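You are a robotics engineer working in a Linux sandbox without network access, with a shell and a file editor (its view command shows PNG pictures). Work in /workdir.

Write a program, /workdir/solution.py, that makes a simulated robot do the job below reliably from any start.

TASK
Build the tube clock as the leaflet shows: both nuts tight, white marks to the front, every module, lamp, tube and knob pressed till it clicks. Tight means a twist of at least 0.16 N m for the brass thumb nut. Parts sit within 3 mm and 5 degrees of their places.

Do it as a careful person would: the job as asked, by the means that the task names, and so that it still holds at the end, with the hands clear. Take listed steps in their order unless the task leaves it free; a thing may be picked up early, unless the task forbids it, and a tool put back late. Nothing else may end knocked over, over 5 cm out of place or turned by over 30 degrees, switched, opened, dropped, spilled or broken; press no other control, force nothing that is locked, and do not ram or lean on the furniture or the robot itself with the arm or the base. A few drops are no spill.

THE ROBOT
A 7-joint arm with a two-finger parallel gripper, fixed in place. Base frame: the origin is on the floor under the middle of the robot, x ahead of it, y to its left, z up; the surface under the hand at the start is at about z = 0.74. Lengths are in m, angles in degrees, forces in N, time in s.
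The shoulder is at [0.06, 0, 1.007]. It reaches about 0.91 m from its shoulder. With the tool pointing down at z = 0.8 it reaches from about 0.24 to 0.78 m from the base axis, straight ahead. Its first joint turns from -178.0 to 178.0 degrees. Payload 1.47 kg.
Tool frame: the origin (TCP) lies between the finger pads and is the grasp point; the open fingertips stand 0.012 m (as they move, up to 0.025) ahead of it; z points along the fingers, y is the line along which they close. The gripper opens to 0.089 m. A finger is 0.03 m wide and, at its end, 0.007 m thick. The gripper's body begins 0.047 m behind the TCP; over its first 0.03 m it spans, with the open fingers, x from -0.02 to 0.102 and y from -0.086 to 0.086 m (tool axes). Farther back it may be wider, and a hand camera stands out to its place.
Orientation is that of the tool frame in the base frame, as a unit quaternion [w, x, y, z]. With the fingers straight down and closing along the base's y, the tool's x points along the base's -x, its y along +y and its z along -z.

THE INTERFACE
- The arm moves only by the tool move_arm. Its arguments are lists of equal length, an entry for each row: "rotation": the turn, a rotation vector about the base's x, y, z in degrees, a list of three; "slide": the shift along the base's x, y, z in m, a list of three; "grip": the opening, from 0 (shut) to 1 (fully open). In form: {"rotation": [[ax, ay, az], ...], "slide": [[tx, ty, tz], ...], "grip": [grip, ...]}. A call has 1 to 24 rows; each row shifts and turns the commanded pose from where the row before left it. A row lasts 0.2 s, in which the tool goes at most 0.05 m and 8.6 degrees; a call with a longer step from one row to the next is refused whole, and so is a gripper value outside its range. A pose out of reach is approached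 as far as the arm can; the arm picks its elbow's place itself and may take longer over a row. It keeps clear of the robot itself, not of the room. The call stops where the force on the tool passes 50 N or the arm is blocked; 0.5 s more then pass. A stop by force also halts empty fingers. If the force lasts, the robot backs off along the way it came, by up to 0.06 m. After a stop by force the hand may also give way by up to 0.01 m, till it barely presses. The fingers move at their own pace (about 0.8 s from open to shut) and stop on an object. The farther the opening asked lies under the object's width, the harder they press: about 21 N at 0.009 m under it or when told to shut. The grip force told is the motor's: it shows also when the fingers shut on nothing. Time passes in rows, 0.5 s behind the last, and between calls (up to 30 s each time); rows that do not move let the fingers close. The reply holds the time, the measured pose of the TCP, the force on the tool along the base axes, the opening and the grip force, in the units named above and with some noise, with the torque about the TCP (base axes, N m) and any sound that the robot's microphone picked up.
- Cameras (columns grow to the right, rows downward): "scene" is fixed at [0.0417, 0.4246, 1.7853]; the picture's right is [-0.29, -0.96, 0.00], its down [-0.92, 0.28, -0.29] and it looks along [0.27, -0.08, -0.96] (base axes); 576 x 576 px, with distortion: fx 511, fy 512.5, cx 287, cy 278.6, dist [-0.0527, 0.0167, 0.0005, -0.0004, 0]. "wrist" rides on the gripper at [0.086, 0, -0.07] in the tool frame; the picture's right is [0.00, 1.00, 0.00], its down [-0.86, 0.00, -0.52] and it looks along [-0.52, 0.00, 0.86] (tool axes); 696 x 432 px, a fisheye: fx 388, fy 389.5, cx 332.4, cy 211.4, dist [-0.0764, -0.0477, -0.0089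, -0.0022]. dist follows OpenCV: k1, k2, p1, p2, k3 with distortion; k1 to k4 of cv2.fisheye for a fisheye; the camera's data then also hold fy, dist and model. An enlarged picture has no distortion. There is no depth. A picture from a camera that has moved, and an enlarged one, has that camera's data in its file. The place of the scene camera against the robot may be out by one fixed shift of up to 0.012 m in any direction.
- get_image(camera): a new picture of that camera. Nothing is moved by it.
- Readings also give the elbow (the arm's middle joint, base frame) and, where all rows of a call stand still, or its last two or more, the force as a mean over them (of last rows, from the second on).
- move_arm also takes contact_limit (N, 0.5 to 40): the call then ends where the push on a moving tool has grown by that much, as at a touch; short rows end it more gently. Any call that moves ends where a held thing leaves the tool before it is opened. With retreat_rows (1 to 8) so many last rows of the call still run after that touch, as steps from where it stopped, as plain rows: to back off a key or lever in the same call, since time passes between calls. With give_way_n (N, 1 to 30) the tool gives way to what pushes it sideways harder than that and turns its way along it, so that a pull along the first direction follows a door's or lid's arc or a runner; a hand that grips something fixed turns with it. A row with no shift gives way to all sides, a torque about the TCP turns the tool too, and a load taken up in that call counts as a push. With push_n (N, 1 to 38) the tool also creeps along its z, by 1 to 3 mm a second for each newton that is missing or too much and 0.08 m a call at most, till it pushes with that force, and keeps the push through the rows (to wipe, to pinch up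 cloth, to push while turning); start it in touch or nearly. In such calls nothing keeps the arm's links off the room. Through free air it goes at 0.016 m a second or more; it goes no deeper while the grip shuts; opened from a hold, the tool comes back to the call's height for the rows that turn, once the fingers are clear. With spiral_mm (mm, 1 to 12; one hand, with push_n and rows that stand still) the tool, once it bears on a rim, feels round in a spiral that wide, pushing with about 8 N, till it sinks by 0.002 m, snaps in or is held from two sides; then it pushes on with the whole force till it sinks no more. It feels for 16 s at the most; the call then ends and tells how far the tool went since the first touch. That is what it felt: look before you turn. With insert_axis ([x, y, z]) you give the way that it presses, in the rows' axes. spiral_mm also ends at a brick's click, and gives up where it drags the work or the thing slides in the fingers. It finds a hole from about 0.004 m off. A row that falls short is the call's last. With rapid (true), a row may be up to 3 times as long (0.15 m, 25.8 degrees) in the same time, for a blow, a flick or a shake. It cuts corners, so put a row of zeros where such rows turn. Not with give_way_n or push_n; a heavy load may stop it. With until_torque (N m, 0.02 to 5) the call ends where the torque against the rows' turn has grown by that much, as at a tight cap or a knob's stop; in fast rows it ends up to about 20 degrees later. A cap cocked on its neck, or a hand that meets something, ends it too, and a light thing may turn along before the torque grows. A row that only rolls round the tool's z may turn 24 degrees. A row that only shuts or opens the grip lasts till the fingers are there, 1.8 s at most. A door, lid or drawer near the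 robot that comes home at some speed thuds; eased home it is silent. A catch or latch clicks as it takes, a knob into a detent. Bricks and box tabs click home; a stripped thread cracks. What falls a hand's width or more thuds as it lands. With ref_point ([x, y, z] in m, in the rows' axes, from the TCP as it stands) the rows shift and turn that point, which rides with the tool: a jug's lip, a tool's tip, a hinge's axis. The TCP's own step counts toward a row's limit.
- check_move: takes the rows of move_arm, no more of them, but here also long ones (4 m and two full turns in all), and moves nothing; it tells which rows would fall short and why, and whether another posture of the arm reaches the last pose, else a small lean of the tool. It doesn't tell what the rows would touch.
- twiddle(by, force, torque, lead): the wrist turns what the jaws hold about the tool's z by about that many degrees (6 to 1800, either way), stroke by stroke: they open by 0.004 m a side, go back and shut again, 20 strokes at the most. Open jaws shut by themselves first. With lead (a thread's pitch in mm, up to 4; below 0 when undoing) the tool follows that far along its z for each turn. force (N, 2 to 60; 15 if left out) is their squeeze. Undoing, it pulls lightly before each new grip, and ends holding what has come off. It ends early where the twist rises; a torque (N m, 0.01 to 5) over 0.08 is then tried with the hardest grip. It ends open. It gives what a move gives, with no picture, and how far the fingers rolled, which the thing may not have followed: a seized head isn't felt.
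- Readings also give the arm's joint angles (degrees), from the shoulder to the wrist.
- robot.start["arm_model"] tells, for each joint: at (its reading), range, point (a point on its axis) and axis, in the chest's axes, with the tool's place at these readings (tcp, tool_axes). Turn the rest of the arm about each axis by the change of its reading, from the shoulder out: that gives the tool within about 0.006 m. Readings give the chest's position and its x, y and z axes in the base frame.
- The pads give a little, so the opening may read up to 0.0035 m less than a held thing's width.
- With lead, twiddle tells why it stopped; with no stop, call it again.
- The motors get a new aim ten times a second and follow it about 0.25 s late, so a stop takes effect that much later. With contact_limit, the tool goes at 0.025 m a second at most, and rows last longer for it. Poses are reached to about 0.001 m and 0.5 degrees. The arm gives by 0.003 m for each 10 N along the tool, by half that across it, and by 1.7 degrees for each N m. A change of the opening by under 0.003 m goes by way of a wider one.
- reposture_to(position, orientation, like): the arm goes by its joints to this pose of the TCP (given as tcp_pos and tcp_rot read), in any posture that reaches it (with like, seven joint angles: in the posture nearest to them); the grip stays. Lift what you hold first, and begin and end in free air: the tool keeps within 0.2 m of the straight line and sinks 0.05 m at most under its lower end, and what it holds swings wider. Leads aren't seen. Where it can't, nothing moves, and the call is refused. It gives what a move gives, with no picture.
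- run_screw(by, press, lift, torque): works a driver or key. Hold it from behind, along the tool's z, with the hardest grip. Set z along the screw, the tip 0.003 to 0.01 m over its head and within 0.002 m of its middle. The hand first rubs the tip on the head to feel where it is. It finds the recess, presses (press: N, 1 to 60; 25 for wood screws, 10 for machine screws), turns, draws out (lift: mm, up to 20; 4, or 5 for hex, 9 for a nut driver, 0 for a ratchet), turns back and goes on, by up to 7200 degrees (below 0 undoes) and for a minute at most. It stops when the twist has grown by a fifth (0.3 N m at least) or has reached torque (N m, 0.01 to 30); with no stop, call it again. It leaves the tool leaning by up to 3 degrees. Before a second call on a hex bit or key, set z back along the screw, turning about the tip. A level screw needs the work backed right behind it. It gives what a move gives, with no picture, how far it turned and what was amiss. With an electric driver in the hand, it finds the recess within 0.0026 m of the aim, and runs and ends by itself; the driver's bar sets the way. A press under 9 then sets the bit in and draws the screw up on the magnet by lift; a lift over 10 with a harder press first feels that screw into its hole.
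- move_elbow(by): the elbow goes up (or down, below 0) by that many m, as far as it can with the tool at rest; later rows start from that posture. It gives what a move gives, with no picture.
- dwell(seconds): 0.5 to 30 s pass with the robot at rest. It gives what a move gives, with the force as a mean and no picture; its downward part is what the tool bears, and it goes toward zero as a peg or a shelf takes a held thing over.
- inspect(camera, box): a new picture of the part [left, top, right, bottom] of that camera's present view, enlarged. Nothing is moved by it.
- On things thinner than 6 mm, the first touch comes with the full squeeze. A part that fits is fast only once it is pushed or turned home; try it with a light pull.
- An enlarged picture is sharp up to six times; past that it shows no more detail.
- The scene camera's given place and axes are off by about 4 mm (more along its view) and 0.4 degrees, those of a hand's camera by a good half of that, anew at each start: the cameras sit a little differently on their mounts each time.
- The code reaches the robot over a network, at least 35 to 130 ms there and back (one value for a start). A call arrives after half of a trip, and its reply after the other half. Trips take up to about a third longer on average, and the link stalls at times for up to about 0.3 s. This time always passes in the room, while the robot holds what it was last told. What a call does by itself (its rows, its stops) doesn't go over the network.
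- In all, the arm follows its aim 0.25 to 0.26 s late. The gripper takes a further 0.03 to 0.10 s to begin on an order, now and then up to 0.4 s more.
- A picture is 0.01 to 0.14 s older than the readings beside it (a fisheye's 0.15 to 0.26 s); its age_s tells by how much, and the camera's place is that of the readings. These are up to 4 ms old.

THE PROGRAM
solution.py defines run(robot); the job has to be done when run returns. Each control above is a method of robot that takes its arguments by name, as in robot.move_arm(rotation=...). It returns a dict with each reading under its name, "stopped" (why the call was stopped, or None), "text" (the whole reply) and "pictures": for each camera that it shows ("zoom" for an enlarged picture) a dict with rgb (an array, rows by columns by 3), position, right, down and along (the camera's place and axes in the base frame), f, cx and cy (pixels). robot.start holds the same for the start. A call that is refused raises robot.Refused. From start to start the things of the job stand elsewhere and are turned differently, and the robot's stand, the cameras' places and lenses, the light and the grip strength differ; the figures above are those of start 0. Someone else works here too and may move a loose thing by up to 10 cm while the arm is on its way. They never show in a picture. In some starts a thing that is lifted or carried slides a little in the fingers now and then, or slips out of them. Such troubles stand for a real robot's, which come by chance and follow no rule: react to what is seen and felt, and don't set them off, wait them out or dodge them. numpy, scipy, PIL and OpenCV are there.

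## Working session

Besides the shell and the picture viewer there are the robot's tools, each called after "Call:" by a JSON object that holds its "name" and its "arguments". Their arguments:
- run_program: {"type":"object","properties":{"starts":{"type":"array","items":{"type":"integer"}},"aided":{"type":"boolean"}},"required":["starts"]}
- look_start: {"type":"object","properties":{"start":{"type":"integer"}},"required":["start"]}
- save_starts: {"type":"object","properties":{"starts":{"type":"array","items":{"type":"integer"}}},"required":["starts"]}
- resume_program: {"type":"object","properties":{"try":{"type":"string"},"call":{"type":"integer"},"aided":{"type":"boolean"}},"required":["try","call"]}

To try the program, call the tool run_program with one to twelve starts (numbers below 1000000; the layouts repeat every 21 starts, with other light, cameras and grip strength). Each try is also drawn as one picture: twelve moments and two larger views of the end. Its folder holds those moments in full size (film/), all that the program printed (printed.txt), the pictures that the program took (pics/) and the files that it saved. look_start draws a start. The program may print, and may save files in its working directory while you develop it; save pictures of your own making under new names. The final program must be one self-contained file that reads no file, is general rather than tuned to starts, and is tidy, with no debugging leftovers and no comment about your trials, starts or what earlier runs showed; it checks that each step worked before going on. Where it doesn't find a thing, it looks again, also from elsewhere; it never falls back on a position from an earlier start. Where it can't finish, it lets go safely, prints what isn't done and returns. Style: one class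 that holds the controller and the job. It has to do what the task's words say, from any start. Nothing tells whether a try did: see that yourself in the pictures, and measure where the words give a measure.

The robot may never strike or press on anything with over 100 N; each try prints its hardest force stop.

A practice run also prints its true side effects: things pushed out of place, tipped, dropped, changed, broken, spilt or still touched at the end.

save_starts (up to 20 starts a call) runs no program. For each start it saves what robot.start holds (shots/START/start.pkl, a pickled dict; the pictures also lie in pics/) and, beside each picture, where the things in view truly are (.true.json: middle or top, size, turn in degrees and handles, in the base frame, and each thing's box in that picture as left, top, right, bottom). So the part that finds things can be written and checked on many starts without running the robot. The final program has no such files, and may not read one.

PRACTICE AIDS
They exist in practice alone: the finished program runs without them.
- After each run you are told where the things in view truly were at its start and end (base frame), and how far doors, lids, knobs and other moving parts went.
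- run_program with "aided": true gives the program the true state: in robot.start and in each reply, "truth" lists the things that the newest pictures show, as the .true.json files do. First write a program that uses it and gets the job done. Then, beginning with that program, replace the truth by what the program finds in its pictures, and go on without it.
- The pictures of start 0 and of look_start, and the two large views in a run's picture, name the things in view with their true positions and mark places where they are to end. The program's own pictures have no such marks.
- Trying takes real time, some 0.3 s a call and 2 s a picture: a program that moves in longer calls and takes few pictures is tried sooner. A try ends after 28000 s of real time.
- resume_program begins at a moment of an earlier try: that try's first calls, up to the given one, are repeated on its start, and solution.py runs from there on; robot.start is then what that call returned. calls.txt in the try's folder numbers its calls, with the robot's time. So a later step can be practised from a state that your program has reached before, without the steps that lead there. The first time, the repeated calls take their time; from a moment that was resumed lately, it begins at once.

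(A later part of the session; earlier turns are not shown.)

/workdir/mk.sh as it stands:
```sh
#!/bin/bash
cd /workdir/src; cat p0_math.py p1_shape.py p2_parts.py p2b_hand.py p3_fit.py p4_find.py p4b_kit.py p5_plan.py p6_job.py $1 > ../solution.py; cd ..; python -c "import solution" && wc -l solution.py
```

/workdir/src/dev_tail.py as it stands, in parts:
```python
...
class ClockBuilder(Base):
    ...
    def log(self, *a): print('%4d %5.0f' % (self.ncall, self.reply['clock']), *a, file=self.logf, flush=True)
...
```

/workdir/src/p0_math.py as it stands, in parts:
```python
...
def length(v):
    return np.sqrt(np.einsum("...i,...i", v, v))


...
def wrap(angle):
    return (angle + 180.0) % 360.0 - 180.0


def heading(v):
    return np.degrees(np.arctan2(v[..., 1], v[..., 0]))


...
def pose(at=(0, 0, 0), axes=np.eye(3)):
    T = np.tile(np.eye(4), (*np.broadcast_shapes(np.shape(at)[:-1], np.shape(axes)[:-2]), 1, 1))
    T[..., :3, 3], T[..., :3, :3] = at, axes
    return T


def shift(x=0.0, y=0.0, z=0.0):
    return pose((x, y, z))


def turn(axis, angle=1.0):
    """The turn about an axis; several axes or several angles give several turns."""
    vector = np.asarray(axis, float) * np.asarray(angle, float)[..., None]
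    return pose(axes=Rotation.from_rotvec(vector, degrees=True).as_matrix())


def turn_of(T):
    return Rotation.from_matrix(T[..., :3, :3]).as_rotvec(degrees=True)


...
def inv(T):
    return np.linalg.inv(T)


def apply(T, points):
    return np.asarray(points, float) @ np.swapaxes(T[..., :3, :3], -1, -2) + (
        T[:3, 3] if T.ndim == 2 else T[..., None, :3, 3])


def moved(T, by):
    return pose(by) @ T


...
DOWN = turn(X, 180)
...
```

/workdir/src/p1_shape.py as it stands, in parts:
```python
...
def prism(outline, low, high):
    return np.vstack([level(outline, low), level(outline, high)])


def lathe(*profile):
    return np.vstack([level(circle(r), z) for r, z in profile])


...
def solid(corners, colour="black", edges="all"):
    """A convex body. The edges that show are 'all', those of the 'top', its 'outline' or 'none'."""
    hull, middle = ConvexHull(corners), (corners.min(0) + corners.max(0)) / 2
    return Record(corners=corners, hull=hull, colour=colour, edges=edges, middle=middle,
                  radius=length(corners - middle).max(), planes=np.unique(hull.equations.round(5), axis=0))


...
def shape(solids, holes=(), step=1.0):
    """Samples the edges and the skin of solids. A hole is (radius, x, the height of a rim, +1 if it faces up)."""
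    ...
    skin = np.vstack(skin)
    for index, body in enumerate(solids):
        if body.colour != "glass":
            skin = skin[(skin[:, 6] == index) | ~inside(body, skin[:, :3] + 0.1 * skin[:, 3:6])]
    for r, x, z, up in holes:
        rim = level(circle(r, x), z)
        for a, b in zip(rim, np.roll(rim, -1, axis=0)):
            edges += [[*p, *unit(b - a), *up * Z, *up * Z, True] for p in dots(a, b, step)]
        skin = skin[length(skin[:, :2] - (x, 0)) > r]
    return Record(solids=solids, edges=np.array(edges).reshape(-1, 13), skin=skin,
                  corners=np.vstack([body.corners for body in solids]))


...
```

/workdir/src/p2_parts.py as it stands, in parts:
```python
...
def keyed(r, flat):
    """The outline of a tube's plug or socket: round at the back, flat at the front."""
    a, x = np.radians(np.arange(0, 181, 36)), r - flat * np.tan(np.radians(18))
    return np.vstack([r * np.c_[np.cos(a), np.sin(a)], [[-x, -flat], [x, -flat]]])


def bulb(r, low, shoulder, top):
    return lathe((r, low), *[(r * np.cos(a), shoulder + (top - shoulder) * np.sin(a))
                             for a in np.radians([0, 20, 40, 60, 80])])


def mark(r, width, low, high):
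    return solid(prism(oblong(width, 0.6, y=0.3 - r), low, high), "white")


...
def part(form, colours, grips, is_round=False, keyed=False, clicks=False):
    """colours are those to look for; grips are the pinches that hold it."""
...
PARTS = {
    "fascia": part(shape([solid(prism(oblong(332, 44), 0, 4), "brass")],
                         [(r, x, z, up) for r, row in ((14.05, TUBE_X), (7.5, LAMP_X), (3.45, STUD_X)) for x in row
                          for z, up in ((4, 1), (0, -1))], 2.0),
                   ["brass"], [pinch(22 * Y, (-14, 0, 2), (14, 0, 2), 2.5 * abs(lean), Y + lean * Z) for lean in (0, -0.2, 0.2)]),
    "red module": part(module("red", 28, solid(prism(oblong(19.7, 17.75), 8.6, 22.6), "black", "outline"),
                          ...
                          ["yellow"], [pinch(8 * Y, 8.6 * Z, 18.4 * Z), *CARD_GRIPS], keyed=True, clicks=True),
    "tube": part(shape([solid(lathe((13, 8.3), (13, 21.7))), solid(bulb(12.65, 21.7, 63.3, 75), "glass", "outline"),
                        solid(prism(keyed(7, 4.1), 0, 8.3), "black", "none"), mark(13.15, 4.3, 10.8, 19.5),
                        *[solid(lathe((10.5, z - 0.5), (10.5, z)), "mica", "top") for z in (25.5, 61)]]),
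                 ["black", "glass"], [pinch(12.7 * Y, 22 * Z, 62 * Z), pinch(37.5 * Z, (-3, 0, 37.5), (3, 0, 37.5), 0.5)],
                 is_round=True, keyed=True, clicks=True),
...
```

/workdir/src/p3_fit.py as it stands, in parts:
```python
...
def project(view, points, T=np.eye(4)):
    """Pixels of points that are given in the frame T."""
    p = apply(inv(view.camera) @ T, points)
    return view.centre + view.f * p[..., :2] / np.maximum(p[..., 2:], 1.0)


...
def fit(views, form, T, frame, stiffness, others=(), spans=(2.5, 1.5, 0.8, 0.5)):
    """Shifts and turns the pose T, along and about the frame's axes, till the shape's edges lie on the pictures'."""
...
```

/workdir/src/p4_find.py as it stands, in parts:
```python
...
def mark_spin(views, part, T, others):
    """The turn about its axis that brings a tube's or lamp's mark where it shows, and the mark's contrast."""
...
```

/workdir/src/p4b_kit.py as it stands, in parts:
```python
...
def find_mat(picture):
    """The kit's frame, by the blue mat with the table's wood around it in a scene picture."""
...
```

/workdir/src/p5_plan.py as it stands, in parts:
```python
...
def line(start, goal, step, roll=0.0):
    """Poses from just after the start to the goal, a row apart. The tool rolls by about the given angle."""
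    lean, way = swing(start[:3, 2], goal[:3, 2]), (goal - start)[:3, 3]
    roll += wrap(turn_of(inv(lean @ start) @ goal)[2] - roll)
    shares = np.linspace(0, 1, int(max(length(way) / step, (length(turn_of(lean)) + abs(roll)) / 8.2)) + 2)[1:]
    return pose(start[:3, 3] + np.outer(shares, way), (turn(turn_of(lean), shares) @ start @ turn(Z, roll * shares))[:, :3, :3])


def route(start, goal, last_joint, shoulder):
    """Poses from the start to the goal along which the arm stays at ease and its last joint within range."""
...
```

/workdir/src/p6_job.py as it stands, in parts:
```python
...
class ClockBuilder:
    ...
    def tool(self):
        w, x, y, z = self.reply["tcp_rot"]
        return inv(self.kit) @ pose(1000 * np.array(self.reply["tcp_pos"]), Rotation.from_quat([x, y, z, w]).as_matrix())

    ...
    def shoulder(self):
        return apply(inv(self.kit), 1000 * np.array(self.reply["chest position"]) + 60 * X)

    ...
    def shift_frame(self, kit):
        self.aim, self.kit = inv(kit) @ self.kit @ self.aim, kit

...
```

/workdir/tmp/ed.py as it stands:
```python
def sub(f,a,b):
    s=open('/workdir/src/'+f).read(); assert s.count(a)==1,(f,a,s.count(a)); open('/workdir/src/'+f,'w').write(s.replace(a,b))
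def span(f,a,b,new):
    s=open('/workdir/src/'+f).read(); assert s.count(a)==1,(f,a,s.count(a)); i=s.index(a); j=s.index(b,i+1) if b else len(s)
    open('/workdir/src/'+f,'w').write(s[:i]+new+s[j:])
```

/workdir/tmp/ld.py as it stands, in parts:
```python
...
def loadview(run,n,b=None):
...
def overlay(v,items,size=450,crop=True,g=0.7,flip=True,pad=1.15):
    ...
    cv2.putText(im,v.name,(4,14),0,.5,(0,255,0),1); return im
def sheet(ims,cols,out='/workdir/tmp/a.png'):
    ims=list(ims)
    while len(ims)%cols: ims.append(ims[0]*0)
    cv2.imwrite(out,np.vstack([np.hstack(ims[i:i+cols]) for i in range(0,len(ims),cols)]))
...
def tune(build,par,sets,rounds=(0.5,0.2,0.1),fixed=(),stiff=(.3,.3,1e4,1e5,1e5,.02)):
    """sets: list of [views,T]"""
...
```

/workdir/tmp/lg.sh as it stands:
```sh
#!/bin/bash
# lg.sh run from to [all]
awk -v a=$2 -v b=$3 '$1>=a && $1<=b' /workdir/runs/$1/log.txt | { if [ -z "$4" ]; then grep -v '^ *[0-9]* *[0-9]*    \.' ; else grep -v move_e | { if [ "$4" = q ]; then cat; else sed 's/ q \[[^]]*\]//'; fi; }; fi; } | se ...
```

```bash
cd /workdir; tmp/lg.sh 019_start12 0 600 | cut -c1-190
```

```text
 201 658 ATTEMPT lamp [-48. 0. 28.] real 0
 201 658 EXAMINE lamp [374.8 -56.5 35. ] tilt 0 yaw -1
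 203 663 look [374.8 -56.5 35. ] 92 TRUE colon lamp [375.1 -56.6 35.2] tilt 0 yaw 0
 203 663 SEEN lamp [374.8 -55.8 35.1] tilt 0 yaw -1 sup 0.86 mark 1.48 views 1
 203 663 PLAN 2.9s cost 0.11 w 12 gap 6.5 tip [ 0. 0. 29.3] lean 0 -> 0 cam 74 -> 75 to lamp [-48. 0. 59.1] tilt 0 yaw 0
 207 675 look [374.8 -55.8 35.1] 92 TRUE colon lamp [375.1 -56.6 35.2] tilt 0 yaw 0
 210 679 PICKED lamp [374.8 -56.4 35.6] tilt 0 yaw -1
 213 685 look [-48.2 -2.7 81.4] 102 TRUE colon lamp [-48.5 -2.5 81.2] tilt 0 yaw 1
 213 685 HOLD lamp [-48.2 -2.7 81.4] tilt 0 yaw -0 by [ 0. -0.1 -0.4] [-0. -0.7 -0. ] grip 27.9
 219 698 ATTEMPT lamp [48. 0. 28.] real 56
 219 698 EXAMINE lamp [-374.7 -57.3 34.4] tilt 0 yaw -1
 221 703 look [-374.7 -57.3 34.4] 92 TRUE colon lamp [-375.1 -58. 35.2] tilt 0 yaw 0
 224 713 look [-374.7 -57.7 35. ] 92 TRUE colon lamp [-375.1 -58. 35.2] tilt 0 yaw 0
 224 713 SEEN lamp [-375.1 -57.6 35. ] tilt 0 yaw -1 sup 0.78 mark 1.65 views 2
 224 713 PLAN 0.3s cost 0.11 w 12 gap 6.5 tip [ 0. 0. 29.3] lean 0 -> 0 cam 104 -> 105 to lamp [48. 0. 59.1] tilt 0 yaw 0
 227 721 look [-375.1 -57.6 35. ] 92 TRUE colon lamp [-375.1 -58. 35.2] tilt 0 yaw 0
 230 726 PICKED lamp [-375. -57.6 35. ] tilt 0 yaw -1
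 233 732 look [47.4 0.7 82.4] 102 TRUE colon lamp [47.7 0.4 82.2] tilt 0 yaw 1
 233 732 HOLD lamp [47.4 0.7 82.4] tilt 0 yaw 0 by [ 0.1 -0.6 0.1] [ 0. -0.7 -0. ] grip 27.9
 239 742 ATTEMPT tube [-114. 0. 27.5] real 113
 239 742 EXAMINE tube [249.9 18.3 41. ] tilt 0 yaw -1
 242 750 look [249.9 18.3 41. ] 105 TRUE digit tube [249.9 17.5 41.2] tilt 0 yaw 20
 242 750 SEEN tube [249.5 18.3 40.9] tilt 0 yaw 20 sup 0.70 mark 0.66 views 1
 242 750 PLAN 3.4s cost 0.12 w 25 gap 6.5 tip [ 0. 0. 35.] lean 0 -> 0 cam 95 -> 75 to tube [-114. 0. 64.9] tilt 0 yaw 0
 245 761 look [249.5 18.3 40.9] 105 TRUE digit tube [249.9 17.5 41.2] tilt 0 yaw 20
 248 766 PICKED tube [249.7 18.1 41. ] tilt 0 yaw 19
 251 771 look [-113.9 1.5 88.8] 115 TRUE digit tube [-114.3 0.9 89.2] tilt 1 yaw 1
 251 771 HOLD tube [-113.9 1.5 88.8] tilt 0 yaw 0 by [-0.3 -1. -0.2] [ 0. -1.1 0. ] grip 28.0
 257 783 ATTEMPT tube [-78. 0. 27.5] real 168
 257 783 EXAMINE tube [-250. 17.7 41. ] tilt 0 yaw 1
 259 787 look [-250. 17.7 41. ] 105 TRUE digit tube [-250.1 17.8 41.2] tilt 0 yaw 0
 262 798 look [-250.5 17.6 40.9] 105 TRUE digit tube [-250.1 17.8 41.2] tilt 0 yaw 0
 265 807 look [-250.1 17.6 41.1] 105 TRUE digit tube [-250.1 17.8 41.2] tilt 0 yaw 0
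 268 814 look [-250. 17.5 41.1] 105 TRUE digit tube [-250.1 17.8 41.2] tilt 0 yaw 0
 270 819 look [-250. 17.6 41. ] 105 TRUE digit tube [-250.1 17.8 41.2] tilt 0 yaw 0
 273 827 look [-250. 17.6 41. ] 105 TRUE digit tube [-250.1 17.8 41.2] tilt 0 yaw 0
 273 827 SEEN tube [-250. 17.6 41.1] tilt 0 yaw -0 sup 0.63 mark 0.06 views 6
 273 827 PLAN 0.4s cost 0.15 w 25 gap 6.5 tip [ 0. 0. 35.] lean 0 -> 0 cam 120 -> 120 to tube [-250. 18. 40.9] tilt 0 yaw 0
 276 837 look [-250. 17.6 41.1] 105 TRUE digit tube [-250.1 17.8 41.2] tilt 0 yaw 0
 279 842 PICKED tube [-250. 17.6 41.1] tilt 0 yaw -1
 282 846 look [-249.1 17.8 58.6] 115 TRUE digit tube [-248.6 17.8 59.2] tilt 0 yaw 1
 282 846 HOLD tube [-249.1 17.8 58.6] tilt 0 yaw -0 by [ 0.4 -0.7 0.2] [-0. -0.8 0. ] grip 28.1
 288 859 ATTEMPT tube [-78. 0. 27.5] real 248
 288 859 EXAMINE tube [-250. 18. 40.9] tilt 0 yaw 0
 291 865 look [-250. 18. 40.9] 105 TRUE digit tube [-249.3 15.7 41.2] tilt 0 yaw 0
 294 876 look [-249.5 15.5 40.9] 105 TRUE digit tube [-249.3 15.7 41.2] tilt 0 yaw 0
 297 885 look [-249.2 15.5 41. ] 105 TRUE digit tube [-249.3 15.7 41.2] tilt 0 yaw 0
 300 892 look [-249.1 15.5 41. ] 105 TRUE digit tube [-249.3 15.7 41.2] tilt 0 yaw 0
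 302 897 look [-249.1 15.5 41. ] 105 TRUE digit tube [-249.3 15.7 41.2] tilt 0 yaw 0
 305 905 look [-249.1 15.6 40.9] 105 TRUE digit tube [-249.3 15.7 41.2] tilt 0 yaw 0
 305 905 SEEN tube [-249.1 15.5 41. ] tilt 0 yaw -0 sup 0.64 mark 0.18 views 6
 305 905 PLAN 0.3s cost 0.20 w 25 gap 6.5 tip [ 0. 0. 35.] lean 0 -> 0 cam 105 -> 120 to tube [-250. 18. 40.9] tilt 0 yaw 15
 308 915 look [-249.1 15.5 41. ] 105 TRUE digit tube [-249.3 15.7 41.2] tilt 0 yaw 0
 311 921 PICKED tube [-249.2 15.5 41. ] tilt 0 yaw -0
 314 924 look [-250.1 17.2 59.4] 115 TRUE digit tube [-250.1 17.8 60.2] tilt 1 yaw 15
 314 924 HOLD tube [-250.1 17.2 59.4] tilt 0 yaw 15 by [ 0.3 -0.6 0.1] [ 0. -0.8 0. ] grip 27.2
 319 932 ATTEMPT tube [-78. 0. 27.5] real 304
 319 932 EXAMINE tube [314.7 18.5 40.9] tilt 0 yaw -69
 321 937 look [314.7 18.5 40.9] 105 TRUE digit tube [314.2 18.3 41.2] tilt 0 yaw -70
 321 937 SEEN tube [315.2 18.3 40.9] tilt 0 yaw -71 sup 0.67 mark 0.61 views 1
 321 937 PLAN 0.3s cost 0.14 w 25 gap 6.5 tip [ 0. 0. 35.] lean 0 -> 0 cam 79 -> 150 to tube [-78. 0. 64.9] tilt 0 yaw 0
 323 943 look [315.2 18.3 40.9] 105 TRUE digit tube [314.2 18.3 41.2] tilt 0 yaw -70
 326 948 PICKED tube [315. 18.2 41. ] tilt 0 yaw -71
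 329 954 look [-77.9 0.4 87.9] 115 TRUE digit tube [-77.5 -0.4 88.2] tilt 0 yaw 0
 329 954 HOLD tube [-77.9 0.4 87.9] tilt 0 yaw -0 by [ 1.1 -0.7 0.3] [-0. -1.1 0. ] grip 27.7
 335 964 ATTEMPT tube [-18. 0. 27.5] real 334
 335 964 EXAMINE tube [-250. 18. 40.9] tilt 0 yaw 15
 338 971 look [-250. 18. 40.9] 105 TRUE digit tube [-250.8 18.5 41.2] tilt 0 yaw 15
 341 982 look [-251.1 18.7 40.9] 105 TRUE digit tube [-250.8 18.5 41.2] tilt 0 yaw 15
 341 982 SEEN tube [-250.6 18.6 41.5] tilt 0 yaw 15 sup 0.65 mark 0.48 views 2
 341 982 PLAN 0.4s cost 0.18 w 25 gap 6.5 tip [ 0. 0. 35.] lean 0 -> 0 cam 165 -> 150 to tube [-18. 0. 64.9] tilt 0 yaw 0
 343 989 look [-250.6 18.6 41.5] 105 TRUE digit tube [-250.8 18.5 41.2] tilt 0 yaw 15
 346 994 PICKED tube [-250.6 18.5 41.5] tilt 0 yaw 15
 349 999 look [-17. -2.4 89.5] 115 TRUE digit tube [-17.4 -2.5 89.2] tilt 1 yaw 0
 349 999 HOLD tube [-17. -2.4 89.5] tilt 0 yaw 0 by [ 0.5 -0.4 -0.3] [ 0. -1.1 0. ] grip 27.7
 355 1011 ATTEMPT tube [18. 0. 27.5] real 388
 355 1011 EXAMINE tube [-314.8 17.7 40.9] tilt 0 yaw 36
 358 1018 look [-314.8 17.7 40.9] 105 TRUE digit tube [-315.1 17.7 41.2] tilt 0 yaw 35
 358 1018 SEEN tube [-315.3 18.2 40.9] tilt 0 yaw 35 sup 0.69 mark 0.87 views 1
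 358 1018 PLAN 0.4s cost 0.18 w 25 gap 6.5 tip [ 0. 0. 35.] lean 0 -> 0 cam 65 -> 30 to tube [18. 0. 64.9] tilt 0 yaw 0
 361 1027 look [-315.3 18.2 40.9] 105 TRUE digit tube [-315.1 17.7 41.2] tilt 0 yaw 35
 364 1032 PICKED tube [-315.2 17.7 41. ] tilt 0 yaw 35
 367 1038 look [19.9 -1.3 90.1] 115 TRUE digit tube [19.4 -1.1 90.2] tilt 0 yaw -1
 367 1038 HOLD tube [19.9 -1.3 90.1] tilt 0 yaw -0 by [ 0. 0. -0.] [-0. 0. -0.] grip 28.0
 371 1044 ATTEMPT tube [78. 0. 27.5] real 420
 371 1044 EXAMINE tube [379.7 18.6 41. ] tilt 0 yaw -1
 373 1049 look [379.7 18.6 41. ] 105 TRUE digit tube [379.3 18.4 41.2] tilt 0 yaw 0
 373 1049 SEEN tube [379.5 19.1 40.9] tilt 0 yaw -0 sup 0.70 mark 0.98 views 1
 373 1049 PLAN 0.4s cost 0.14 w 25 gap 6.5 tip [ 0. 0. 35.] lean 0 -> 0 cam 30 -> 30 to tube [78. 0. 64.9] tilt 0 yaw 0
 376 1057 look [379.5 19.1 40.9] 105 TRUE digit tube [379.3 18.4 41.2] tilt 0 yaw 0
 379 1062 PICKED tube [379.6 18.3 41. ] tilt 0 yaw -1
 382 1067 look [78.5 1.3 89.1] 115 TRUE digit tube [78.1 1.1 90.2] tilt 1 yaw 1
 382 1067 HOLD tube [78.5 1.3 89.1] tilt 0 yaw -0 by [0. 0. 0.] [-0. -0. -0.] grip 27.6
 388 1078 ATTEMPT tube [114. 0. 27.5] real 453
 388 1078 EXAMINE tube [-379.9 17.6 40.9] tilt 0 yaw 2
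 390 1081 look [-379.9 17.6 40.9] 105 TRUE digit tube [-380.2 17.7 41.2] tilt 0 yaw -50
 393 1092 look [-380. 17.6 40.9] 105 TRUE digit tube [-380.2 17.7 41.2] tilt 0 yaw -50
 396 1100 look [-380.3 17.7 40.9] 105 TRUE digit tube [-380.2 17.7 41.2] tilt 0 yaw -50
 398 1107 look [-380.1 17.7 40.9] 105 TRUE digit tube [-380.2 17.7 41.2] tilt 0 yaw -50
 400 1110 look [-380.1 17.7 40.9] 105 TRUE digit tube [-380.2 17.7 41.2] tilt 0 yaw -50
 402 1117 look [-380.1 17.7 41. ] 105 TRUE digit tube [-380.2 17.7 41.2] tilt 0 yaw -50
 402 1117 SEEN tube [-380.2 17.6 41.1] tilt 0 yaw 2 sup 0.59 mark 0.05 views 6
 402 1117 PLAN 0.4s cost 0.22 w 25 gap 6.5 tip [ 0. 0. 35.] lean 0 -> 0 cam 152 -> 90 to tube [-315. 18. 40.9] tilt 0 yaw -60
 405 1127 look [-380.2 17.6 41.1] 105 TRUE digit tube [-380.2 17.7 41.2] tilt 0 yaw -50
 408 1132 PICKED tube [-380.2 17.6 41.1] tilt 0 yaw -0
 411 1136 look [-313.7 17.1 59.7] 115 TRUE digit tube [-313.7 17.7 60.2] tilt 0 yaw -110
 411 1136 HOLD tube [-313.7 17.1 59.7] tilt 0 yaw -60 by [0. 0. 0.] [-0. 0. 0.] grip 27.4
 415 1142 ATTEMPT tube [114. 0. 27.5] real 513
 415 1142 EXAMINE tube [-315. 18. 40.9] tilt 0 yaw -60
 417 1148 look [-315. 18. 40.9] 105 TRUE digit tube [-315.1 17.7 41.2] tilt 0 yaw -110
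 420 1158 look [-315.5 17.4 40.9] 105 TRUE digit tube [-315.1 17.7 41.2] tilt 0 yaw -110
 423 1166 look [-315.2 17.4 41.5] 105 TRUE digit tube [-315.1 17.7 41.2] tilt 0 yaw -110
 426 1174 look [-315.3 17.8 41. ] 105 TRUE digit tube [-315.1 17.7 41.2] tilt 0 yaw -110
 428 1179 look [-315.2 17.8 41. ] 105 TRUE digit tube [-315.1 17.7 41.2] tilt 0 yaw -110
 430 1183 look [-315.2 17.8 41. ] 105 TRUE digit tube [-315.1 17.7 41.2] tilt 0 yaw -110
 430 1183 SEEN tube [-315.2 17.8 41. ] tilt 0 yaw -110 sup 0.63 mark 0.48 views 6
 430 1183 PLAN 0.4s cost 0.24 w 25 gap 6.5 tip [ 0. 0. 35.] lean 0 -> 0 cam 40 -> 150 to tube [114. 0. 64.9] tilt 0 yaw 0
 432 1191 look [-315.2 17.8 41. ] 105 TRUE digit tube [-315.1 17.7 41.2] tilt 0 yaw -110
 435 1196 PICKED tube [-315.2 17.8 41. ] tilt 0 yaw -110
 438 1203 look [113.5 -0.2 88.3] 115 TRUE digit tube [114.1 0.4 89.2] tilt 0 yaw 0
 438 1203 HOLD tube [113.5 -0.2 88.3] tilt 0 yaw -0 by [ 0.3 -0.1 0.6] [ 0. -0.1 0. ] grip 28.2
 442 1209 ATTEMPT knob [-138. 60. 36.] real 583
 442 1209 EXAMINE knob [324.7 108.6 8.7] tilt 0 yaw 74
 445 1217 look [324.7 108.6 8.7] 52 TRUE brass spacer [152.3 -0.9 31.2] tilt 0 yaw -26
 445 1217 SEEN knob [324.3 108.8 8.6] tilt 0 yaw 74 sup 0.67 mark 0.00 views 1
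 445 1217 PLAN 1.9s cost 1.00 w 22 gap 6.5 tip [0. 0. 2.9] lean 0 -> 0 cam 59 -> 105 to knob [-138. 60. 44.6] tilt 0 yaw 120
 448 1227 look [324.3 108.8 8.6] 52 TRUE brass spacer [152.3 -0.9 31.2] tilt 0 yaw -26
 451 1230 PICKED knob [324.5 108.2 9.4] tilt 1 yaw 76
 454 1236 look [-139.1 59.1 54.9] 62 TRUE brass thumb nu [-151.7 -1.2 50.2] tilt 0 yaw -66
 454 1236 HOLD knob [-139.1 59.1 54.9] tilt 0 yaw 120 by [ 0. -0. 0.] [-0. -0. 0.] grip 27.7
 460 1245 ATTEMPT knob [138. 60. 36.] real 630
 460 1245 EXAMINE knob [379.7 108.7 8.7] tilt 0 yaw 52
 463 1252 look [379.7 108.7 8.7] 52 TRUE brass spacer [152.3 -0.9 31.2] tilt 0 yaw -26
 463 1252 SEEN knob [379.3 109. 8.6] tilt 0 yaw 52 sup 0.68 mark 0.00 views 1
 463 1252 PLAN 0.3s cost 1.03 w 22 gap 6.5 tip [0. 0. 2.8] lean 0 -> 0 cam 52 -> 75 to knob [138. 60. 44.6] tilt 0 yaw 75
 465 1258 look [379.3 109. 8.6] 52 TRUE brass spacer [152.3 -0.9 31.2] tilt 0 yaw -26
 468 1262 PICKED knob [379.6 108.4 9.4] tilt 1 yaw 54
 470 1267 RECOVER : the knob has slipped
 474 1275 look [137.2 60.4 0. ] 330 TRUE brass spacer [152.3 -0.9 31.2] tilt 0 yaw -26
 476 1278 look [137.2 60.4 0. ] 330 TRUE brass spacer [152.3 -0.9 31.2] tilt 0 yaw -26
 479 1288 look [137.2 60.4 0. ] 330 TRUE brass spacer [152.3 -0.9 31.2] tilt 0 yaw -26
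 479 1288 ADD knob [195.7 70.1 8.7] tilt 0 yaw -73 sup 0.56 mark 0.00
 479 1288 ATTEMPT knob [138. 60. 36.] real 668
 479 1288 EXAMINE knob [195.7 70.1 8.7] tilt 0 yaw -73
 481 1292 look [195.7 70.1 8.7] 52 TRUE brass spacer [152.3 -0.9 31.2] tilt 0 yaw -26
 481 1292 SEEN knob [195.3 70.1 8.6] tilt 0 yaw -75 sup 0.69 mark 0.00 views 1
 481 1292 PLAN 0.3s cost 1.29 w 22 gap 6.5 tip [1.6 5.8 2.9] lean 0 -> 0 cam -0 -> 75 to knob [138. 60. 44.6] tilt 0 yaw 0
 483 1297 look [195.3 70.1 8.6] 52 TRUE brass spacer [152.3 -0.9 31.2] tilt 0 yaw -26
 486 1301 PICKED knob [195.4 69.8 8.7] tilt 0 yaw -74
 489 1306 look [136.9 60.1 54.6] 62 TRUE brass thumb nu [152.3 -0.9 50.2] tilt 0 yaw -146
 489 1306 HOLD knob [136.9 60.1 54.6] tilt 0 yaw -0 by [-0.1 -0.2 0.1] [-0. 0.6 0. ] grip 27.7
```

View /workdir/runs/019_start12/film.png

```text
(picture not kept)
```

```bash
cd /workdir; cat > tmp/x3.py <<'EOF'
from ld import *
def unroll(v,T,r,s=8):
    a,z=np.meshgrid(np.radians(np.arange(-100,100,180/np.pi/r/s)),np.arange(26,5,-1/s))
    c=heading(apply(inv(T),v.camera[:3,3]))+90; a=a+np.radians(c)
    P=np.dstack([r*np.sin(a),-r*np.cos(a),z]); uv=project(v,P,T).astype('f4')
    im=cv2.remap(v.rgb,uv[...,0],uv[...,1],cv2.INTER_CUBIC)[:,:,::-1]; im=(255*(im/255.)**.6).astype('u1')
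    for zz in range(6,26,2): cv2.putText(im,str(zz),(0,int((26-zz)*s)+3),0,.35,(0,255,0),1)
    x=int((100-wrap(c))*np.pi/180*r*s); cv2.line(im,(x,0),(x,20),(255,0,255),1)
    cv2.putText(im,'%s %.0f'%(v.name,wrap(c)),(30,12),0,.45,(0,255,0),1)
    return im
ims=[];ov=[]
for n in (242,259,262,265,268,270,273,321,358,373,390,393,396,398,400,402):
    v=loadview('019_start12',n)
    k,T=[(k,T) for k,T,w in v.things if w][0]
    t=min(v.truth,key=lambda t:length(apply(inv(v.kit),1000*np.array(t['centre']))-v.point))
    T=pose(T[:3,3])@turn(Z,t['yaw']-heading(v.kit[:3,0]))
    T=fit([v],PARTS[k],T,pose(T[:3,3]),(.3,.3,60,1e5,1e5,1e5),v.others)
    ims.append(unroll(v,T,13.1)); print(n,mark_spin([v],PARTS[k],T,v.others))
    if len(ov)<4: ov.append(overlay(v,[(PARTS[k],T)],size=ims[0].shape[1]))
sheet(ims,4,'/workdir/tmp/b.png'); cv2.imwrite('/workdir/tmp/a.png',np.vstack([cv2.imread('/workdir/tmp/b.png'),np.hstack(ov)]))
EOF
cd tmp; python x3.py
```

```text
242 (np.float64(2.0), np.float64(0.6314539909362793))
259 (np.float64(66.0), np.float64(0.029807090759277344))
262 (np.float64(0.0), np.float64(0.6809948285420736))
265 (np.float64(152.0), np.float64(0.004650513331095378))
268 (np.float64(0.0), np.float64(0.0))
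270 (np.float64(0.0), np.float64(0.0))
273 (np.float64(0.0), np.float64(0.7751369476318359))
321 (np.float64(358.0), np.float64(0.6157987912495931))
358 (np.float64(2.0), np.float64(0.8540066878000895))
373 (np.float64(2.0), np.float64(0.9401578903198242))
390 (np.float64(0.0), np.float64(0.0))
393 (np.float64(0.0), np.float64(0.6992361545562744))
396 (np.float64(0.0), np.float64(0.0))
398 (np.float64(358.0), np.float64(0.3067630132039388))
400 (np.float64(0.0), np.float64(0.6696804364522299))
402 (np.float64(76.0), np.float64(0.0022683143615722656))
```

View /workdir/tmp/a.png

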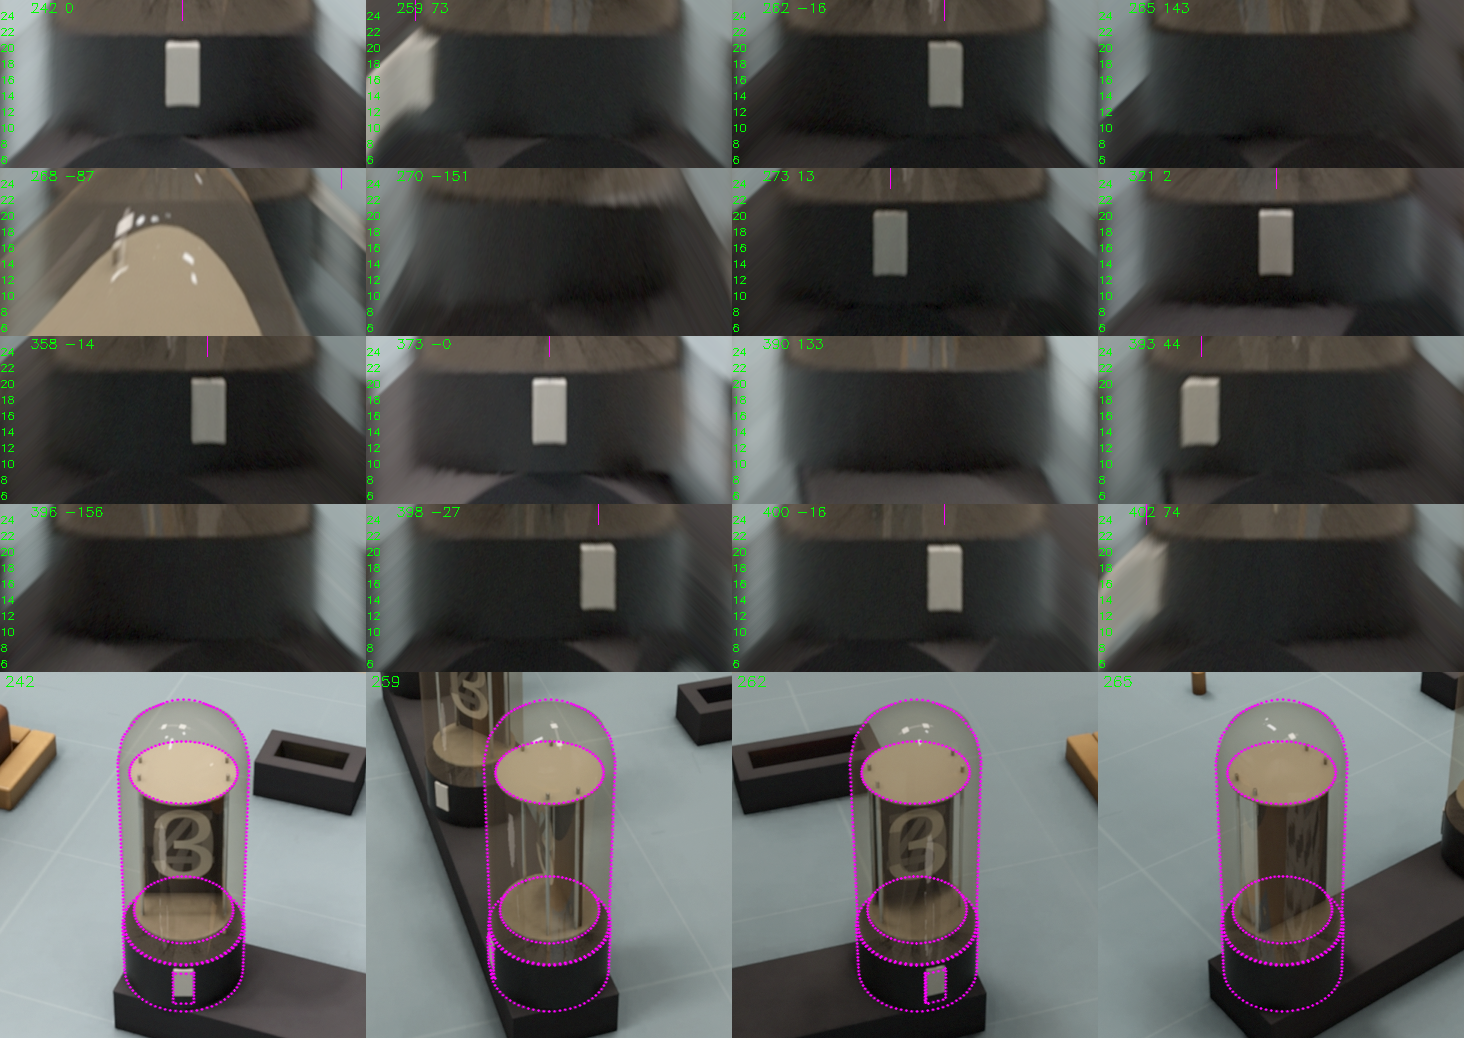

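```bash
cd /workdir; cat > tmp/x4.py <<'EOF'
from ld import *
def build(r=13,lo=8.3,hi=21.7,gr=12.65,sh=63.3,top=75,mr=13.4,mw=4.3,ml=13,mh=20.6,m1=25.5,m2=61,rm=10.5):
    return shape([solid(lathe((r, lo), (r, hi))), solid(bulb(gr, hi, sh, top), "glass", "outline"),
                        solid(prism(keyed(7, 4.1), 0, lo), "black", "none"), mark(mr, mw, ml, mh),
                        *[solid(lathe((rm, z - 0.5), (rm, z)), "mica", "top") for z in (m1, m2)]])
sets=[]
for ns in ((259,262,265,273),(291,294,297,305),(393,398,400,402),(358,361),(373,376)):
    V=[loadview('019_start12',n) for n in ns]; v=V[0]
    t=min(v.truth,key=lambda t:length(apply(inv(v.kit),1000*np.array(t['centre']))-v.point))
    c=apply(inv(v.kit),1000*np.array(t['centre']))
    sets.append([V,shift(c[0],c[1],3.5)@turn(Z,t['yaw']-heading(v.kit[:3,0]))]); print(t['size'],t['foot_top_z'],v.kit[2,3])
par=dict(r=13,lo=8.3,hi=21.7,gr=12.65,sh=63.3,top=75,mr=13.4,mw=4.3,ml=13,mh=20.6,m1=25.5,m2=61,rm=10.5)
print(tune(build,par,sets,rounds=(0.2,0.1)))
EOF
cd tmp; time python x4.py; cd ..; tmp/lg.sh 019_start12 214 219 all; tmp/lg.sh 019_start12 252 257 all;  tmp/lg.sh 019_start12 283 288 all; tmp/lg.sh 019_start12 455 460 all; tmp/lg.sh 019_start12 468 472 all; tmp/lg.sh 019_start12 490 500 all
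```

```text
[0.026, 0.026, 0.075] [0.756, 0.83] 751.7820057536547
[0.026, 0.026, 0.075] [0.756, 0.83] 751.7820057536547
[0.026, 0.026, 0.075] [0.756, 0.83] 751.7820057536547
[0.026, 0.026, 0.075] [0.756, 0.83] 751.7820057536547
[0.026, 0.026, 0.075] [0.756, 0.83] 751.7820057536547
{'r': 12.9, 'lo': 8.1, 'hi': 21.8, 'gr': 12.65, 'sh': 64.2, 'top': 75.4, 'mr': 13.2, 'mw': 4.1, 'ml': 13.5, 'mh': 21.1, 'm1': 26.4, 'm2': 61.2, 'rm': 10.6}
 214 686 . move_a 1 [-47.9 0.5 101.2] lean 1 F [0.1 1.2 0.4] Mz -0.02 w 12.1 part [-48. 0.4 48.1]
 215 688 . move_a 6 {cl3} [-47.8 3. 89.1] lean 1 F [-0.8 -1.3 1. ] Mz 0.04 w 12.1 TOUCH6 part [-47.9 2.9 36. ]
 216 690 . move_a 8 {'push_n': 5} [-47.9 3.1 88.9] lean 1 F [ 0.5 -0.8 5.1] Mz 0.03 w 12.1 part [-48.2 3.3 35.8]
 217 695 . move_a 3 {'push_n': 8, 'spiral_mm': 3.0} [-48.4 -1. 81.2] lean 1 F [0.3 0.7 0.9] Mz 0.00 w 12.1 stopped in row 3: it sank and bears again, or is held from two sides; the c {'the tool went since the first ': '[-0.0032, -
 218 696 . move_a 1 [-48.4 -1. 81.1] lean 1 F [ 0. -0.1 -0.3] Mz -0.04 w 25.9 
 219 698 . move_a 7 [-48.9 -0.9 124.8] lean 1 F [0.4 1.1 0. ] Mz 0.04 w 25.9 
 219 698 ATTEMPT lamp [48. 0. 28.] real 56
 219 698 EXAMINE lamp [-374.7 -57.3 34.4] tilt 0 yaw -1
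 252 773 . move_a 1 [-113.4 1. 107.3] lean 1 F [-0.3 0.3 0. ] Mz -0.05 w 24.6 part [-113.7 0.4 47.5]
 253 774 . move_a 6 {cl3} [-113.5 0.7 94.6] lean 1 F [-0.1 -0.6 0.3] Mz 0.01 w 24.6 TOUCH5 part [-113.9 0. 34.8]
 254 776 . move_a 8 {'push_n': 5} [-113.8 0.7 94.2] lean 1 F [ 0.5 -2.3 5.2] Mz 0.00 w 24.6 part [-114.2 -0. 34.4]
 255 779 . move_a 3 {'push_n': 8, 'spiral_mm': 3.0} [-113.8 0.1 87.5] lean 1 F [-0. 0.4 -0.4] Mz -0.03 w 24.6 stopped in row 3: it sank and bears again, or is held from two sides; the c {'the tool went since the first ': '[-0.0005
 256 781 . move_a 1 [-113.8 0.1 87.6] lean 1 F [ 0.7 0. -0.3] Mz 0.01 w 37.6 
 257 783 . move_a 7 [-112.4 -0.1 136.7] lean 1 F [-0.4 0.4 -0.5] Mz -0.03 w 38.3 
 257 783 ATTEMPT tube [-78. 0. 27.5] real 168
 257 783 EXAMINE tube [-250. 17.7 41. ] tilt 0 yaw 1
 283 847 . move_a 1 [-248.8 17.6 76.3] lean 1 F [-0.4 -0.5 -0.3] Mz -0.04 w 25.3 part [-249.2 18.2 17.6]
 284 849 . move_a 5 {cl3} [-249.3 18.5 70.3] lean 1 F [ 0.1 -0.5 0.2] Mz -0.02 w 25.3 TOUCH4 part [-249.7 19.1 11.6]
 285 851 . move_a 8 {'push_n': 5} [-249.6 18.6 70.2] lean 1 F [ 0.8 -1. 4. ] Mz -0.02 w 25.3 part [-249.7 19.4 11.5]
 286 856 . move_a 3 {'push_n': 8, 'spiral_mm': 3.0} [-247.8 15.3 62.5] lean 1 F [-0.6 0.3 1.6] Mz 0.01 w 25.3 stopped in row 3: it sank and bears again, or is held from two sides; the c {'the tool went since the first ': '[-0.0013
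 287 857 . move_a 1 [-247.7 15.2 62.4] lean 1 F [-0.5 0.1 0.2] Mz -0.03 w 38.7 
 288 859 . move_a 8 [-247.4 14.9 113. ] lean 1 F [0.4 0.6 0.4] Mz -0.02 w 38.7 
 288 859 ATTEMPT tube [-78. 0. 27.5] real 248
 288 859 EXAMINE tube [-250. 18. 40.9] tilt 0 yaw 0
 455 1237 . move_a 1 [-138.2 59.5 72.7] lean 0 F [ 1.3 -5.9 6.6] Mz -0.02 w 21.8 part [-138.3 59.9 44.8]
 456 1238 . move_a 3 {cl3} [-138. 59.4 72.4] lean 0 F [0.3 0.4 0.6] Mz 0.02 w 21.8 TOUCH2 part [-138.1 59.8 44.5]
 457 1240 . move_a 8 {'push_n': 5} [-137.9 59.3 72.1] lean 0 F [ 0.1 -3.3 5.3] Mz -0.04 w 21.8 part [-138. 59.7 44.2]
 458 1242 . move_a 3 {'push_n': 8, 'spiral_mm': 3.0} [-138. 58.7 64.5] lean 0 F [ 0.4 -0.6 -0.7] Mz 0.01 w 21.8 stopped in row 3: it sank and bears again, or is held from two sides; the c {'the tool went since the first ': '[-0.00
 459 1243 . move_a 1 [-138. 58.8 64.6] lean 0 F [-0.4 0.3 -0.1] Mz -0.02 w 35.3 
 460 1245 . move_a 5 [-138.3 59.4 91.3] lean 0 F [-0. 0.7 0. ] Mz -0.01 w 35.3 
 460 1245 ATTEMPT knob [138. 60. 36.] real 630
 460 1245 EXAMINE knob [379.7 108.7 8.7] tilt 0 yaw 52
 468 1262 . move_a 1 [380. 109.4 27.2] lean 1 F [-0.8 0.2 -0.1] Mz 0.01 w 21.9 
 468 1262 PICKED knob [379.6 108.4 9.4] tilt 1 yaw 54
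 469 1264 . move_a 5 {cl15} [379.9 109. 44.1] lean 1 F [-0.4 0.5 0.7] Mz 0.00 w 21.9 part [379.2 108. 17.6]
 470 1267 . move_a 12 [137.2 60.4 73.4] lean 0 F [ 0.6 1.1 -0.1] Mz 0.01 w 0.2 stopped in row 12: the held thing left the tool; the commanded pose is now part [137. 59.5 46.9]
 470 1267 RECOVER : the knob has slipped
 471 1268 . move_a 1 [137.2 60.4 73.4] lean 0 F [-0.6 0.6 -0.2] Mz -0.03 w 8.2 
 472 1270 . move_a 6 [137.3 59.9 133.2] lean 0 F [ 0.1 -0.6 0.1] Mz -0.03 w 8.2 
 490 1307 . move_a 1 [139.4 65.9 70.8] lean 0 F [-1.3 -2.9 5. ] Mz 0.00 w 21.7 part [137.8 59.7 44.3]
 491 1308 . move_a 3 {cl3} [139.5 65.5 70.5] lean 0 F [-1.1 -1.3 0.4] Mz -0.02 w 21.7 TOUCH2 part [137.8 59.4 44. ]
 492 1310 . move_a 8 {'push_n': 5} [139.7 65.8 70.5] lean 1 F [-0.6 -4.6 4.8] Mz 0.00 w 21.7 part [138. 59.6 44. ]
 493 1313 . move_a 3 {'push_n': 8, 'spiral_mm': 3.0} [139.3 64.6 62.4] lean 1 F [ 0.3 -0.3 0.1] Mz -0.05 w 21.7 stopped in row 3: it sank and bears again, or is held from two sides; the c {'the tool went since the first ': '[-0.00
 494 1314 . move_a 1 [139.3 64.5 62.3] lean 1 F [-0.4 -0.2 0.1] Mz 0.00 w 35.8 
 495 1316 . move_a 5 [139.8 64.8 90.5] lean 1 F [ 0.4 -0.6 0. ] Mz -0.01 w 35.8 
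 496 1317 . move_a 4 [139. 64.3 180. ] lean 1 F [ 0.7 -0.6 -0.3] Mz -0.01 w 35.8 
real	0m29.005s
user	0m28.988s
sys	0m0.244s
```

```bash
cd /workdir; cat > tmp/e8.py <<'EOF'
from ed import *
span('p2_parts.py','''    "tube": part(shape''','''                 ["black", "glass"]''','''    "tube": part(shape([solid(lathe((12.95, 8.3), (12.95, 21.7))), solid(bulb(12.65, 21.7, 63.8, 75.1), "glass", "outline"),
                        solid(prism(keyed(7, 4.1), 0, 8.3), "black", "none"), mark(13.25, 4.1, 13.2, 20.8),
                        *[solid(lathe((10.55, z - 0.5), (10.55, z)), "mica", "top") for z in (26, 61)]]),
''')
sub('p1_shape.py','skin = skin[length(skin[:, :2] - (x, 0)) > r]','skin = skin[(length(skin[:, :2] - (x, 0)) > r) | (np.abs(skin[:, 2] - z) > 1)]')
EOF
cd tmp; python e8.py; cd ..; cat > src/dev_exp.py <<'EOF'
Logged = ClockBuilder
class ClockBuilder(Logged):
    def run(self):
        self.shift_frame(find_mat(self.robot.start['pictures']['scene']))
        def go(path, **kw):
            poses = self.kit @ np.array([self.aim, *path]); self.aim = path[-1]
            self.reply = self.robot.move_arm(rotation=turn_of(poses[1:] @ inv(poses[:-1])).tolist(), slide=(np.diff(poses[:, :3, 3], axis=0) / 1000).tolist(), grip=[1] * len(path), **kw)
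            T = self.tool(); self.log(len(path), (T - self.aim)[:3, 3].round(2).tolist(), turn_of(T @ inv(self.aim)).round(2).tolist(), np.round(self.reply['joint angles'], 1).tolist())
        for x, yaw in ((300, 75), (-48, 75), (-300, 120), (18, 30)):
            goal = shift(x, 0, 170) @ turn(Z, yaw) @ DOWN
            path = list(route(self.aim, goal, self.reply['joint angles'][6], self.shoulder())[1:]) + [goal] * 2
            self.log('travel')
            for k in range(0, len(path), 24): go(path[k:k + 24])
            for k in range(4): go([goal])
            go([goal] * 8)
            self.log('down')
            for k in range(4): go([moved(self.aim, -4 * Z)])
            self.log('slow')
            for k in range(2): go(list(line(self.aim, moved(self.aim, -12 * Z), 4)), contact_limit=5)
            self.log('side')
            for k in range(3): go([moved(self.aim, 0.5 * X)])
EOF
./mk.sh "dev_tail.py dev_exp.py"
```

```text
1768 solution.py
```

Call:
{"name": "run_program", "arguments": {"starts": [12]}}

```text
start 12: the program ran to its end; ended at 72 s after 60 calls; force stops 0; side effects: none; picture: runs/020_start12/film.png
truly, at the start (base frame, m): brass spacer middle [0.076, 0.515, 0.759], turned 102.0 degrees; gold fascia middle [0.316, 0.274, 0.768], turned -45.0 degrees; brass thumb nut middle [0.495, 0.099, 0.76], turned -45.0 degrees; brass thumb nut middle [0.537, 0.057, 0.76], turned -45.0 degrees; digit tube middle [0.23, 0.541, 0.793], turned -45.0 degrees; digit tube middle [0.184, 0.587, 0.793], turned -10.0 degrees; digit tube middle [0.138, 0.633, 0.793], turned -95.0 degrees; digit tube middle [0.583, 0.187, 0.793], turned -25.0 degrees; digit tube middle [0.629, 0.142, 0.793], turned -115.0 degrees; digit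 tube middle [0.675, 0.096, 0.793], turned -45.0 degrees; colon lamp middle [0.088, 0.576, 0.787], turned -45.0 degrees; colon lamp middle [0.619, 0.046, 0.787], turned -45.0 degrees; red power module middle [0.29, 0.608, 0.768], turned -45.0 degrees; blue timer module middle [0.226, 0.672, 0.766], turned 45.0 degrees; yellow receiver module middle [0.65, 0.248, 0.767], turned -45.0 degrees; cream setting knob middle [0.7, 0.198, 0.761], turned -45.0 degrees
truly, at the end (base frame, m): brass spacer middle [0.076, 0.515, 0.759], turned 102.0 degrees; gold fascia middle [0.316, 0.274, 0.768], turned -45.0 degrees; brass thumb nut middle [0.495, 0.099, 0.76], turned -45.0 degrees; brass thumb nut middle [0.537, 0.057, 0.76], turned -45.0 degrees; digit tube middle [0.184, 0.587, 0.793], turned -10.0 degrees; digit tube middle [0.138, 0.633, 0.793], turned -95.0 degrees; digit tube middle [0.583, 0.187, 0.793], turned -25.0 degrees; digit tube middle [0.629, 0.142, 0.793], turned -115.0 degrees; digit tube middle [0.675, 0.096, 0.793], turned -45.0 degrees; colon lamp middle [0.088, 0.576, 0.787], turned -45.0 degrees; colon lamp middle [0.619, 0.046, 0.787], turned -45.0 degrees; red power module middle [0.29, 0.608, 0.768], turned -45.0 degrees; blue timer module middle [0.226, 0.672, 0.766], turned 45.0 degrees; yellow receiver module middle [0.65, 0.248, 0.767], turned -45.0 degrees; cream setting knob middle [0.7, 0.198, 0.761], turned -45.0 degrees; cream setting knob middle [0.739, 0.159, 0.761], turned -45.0 degrees
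```

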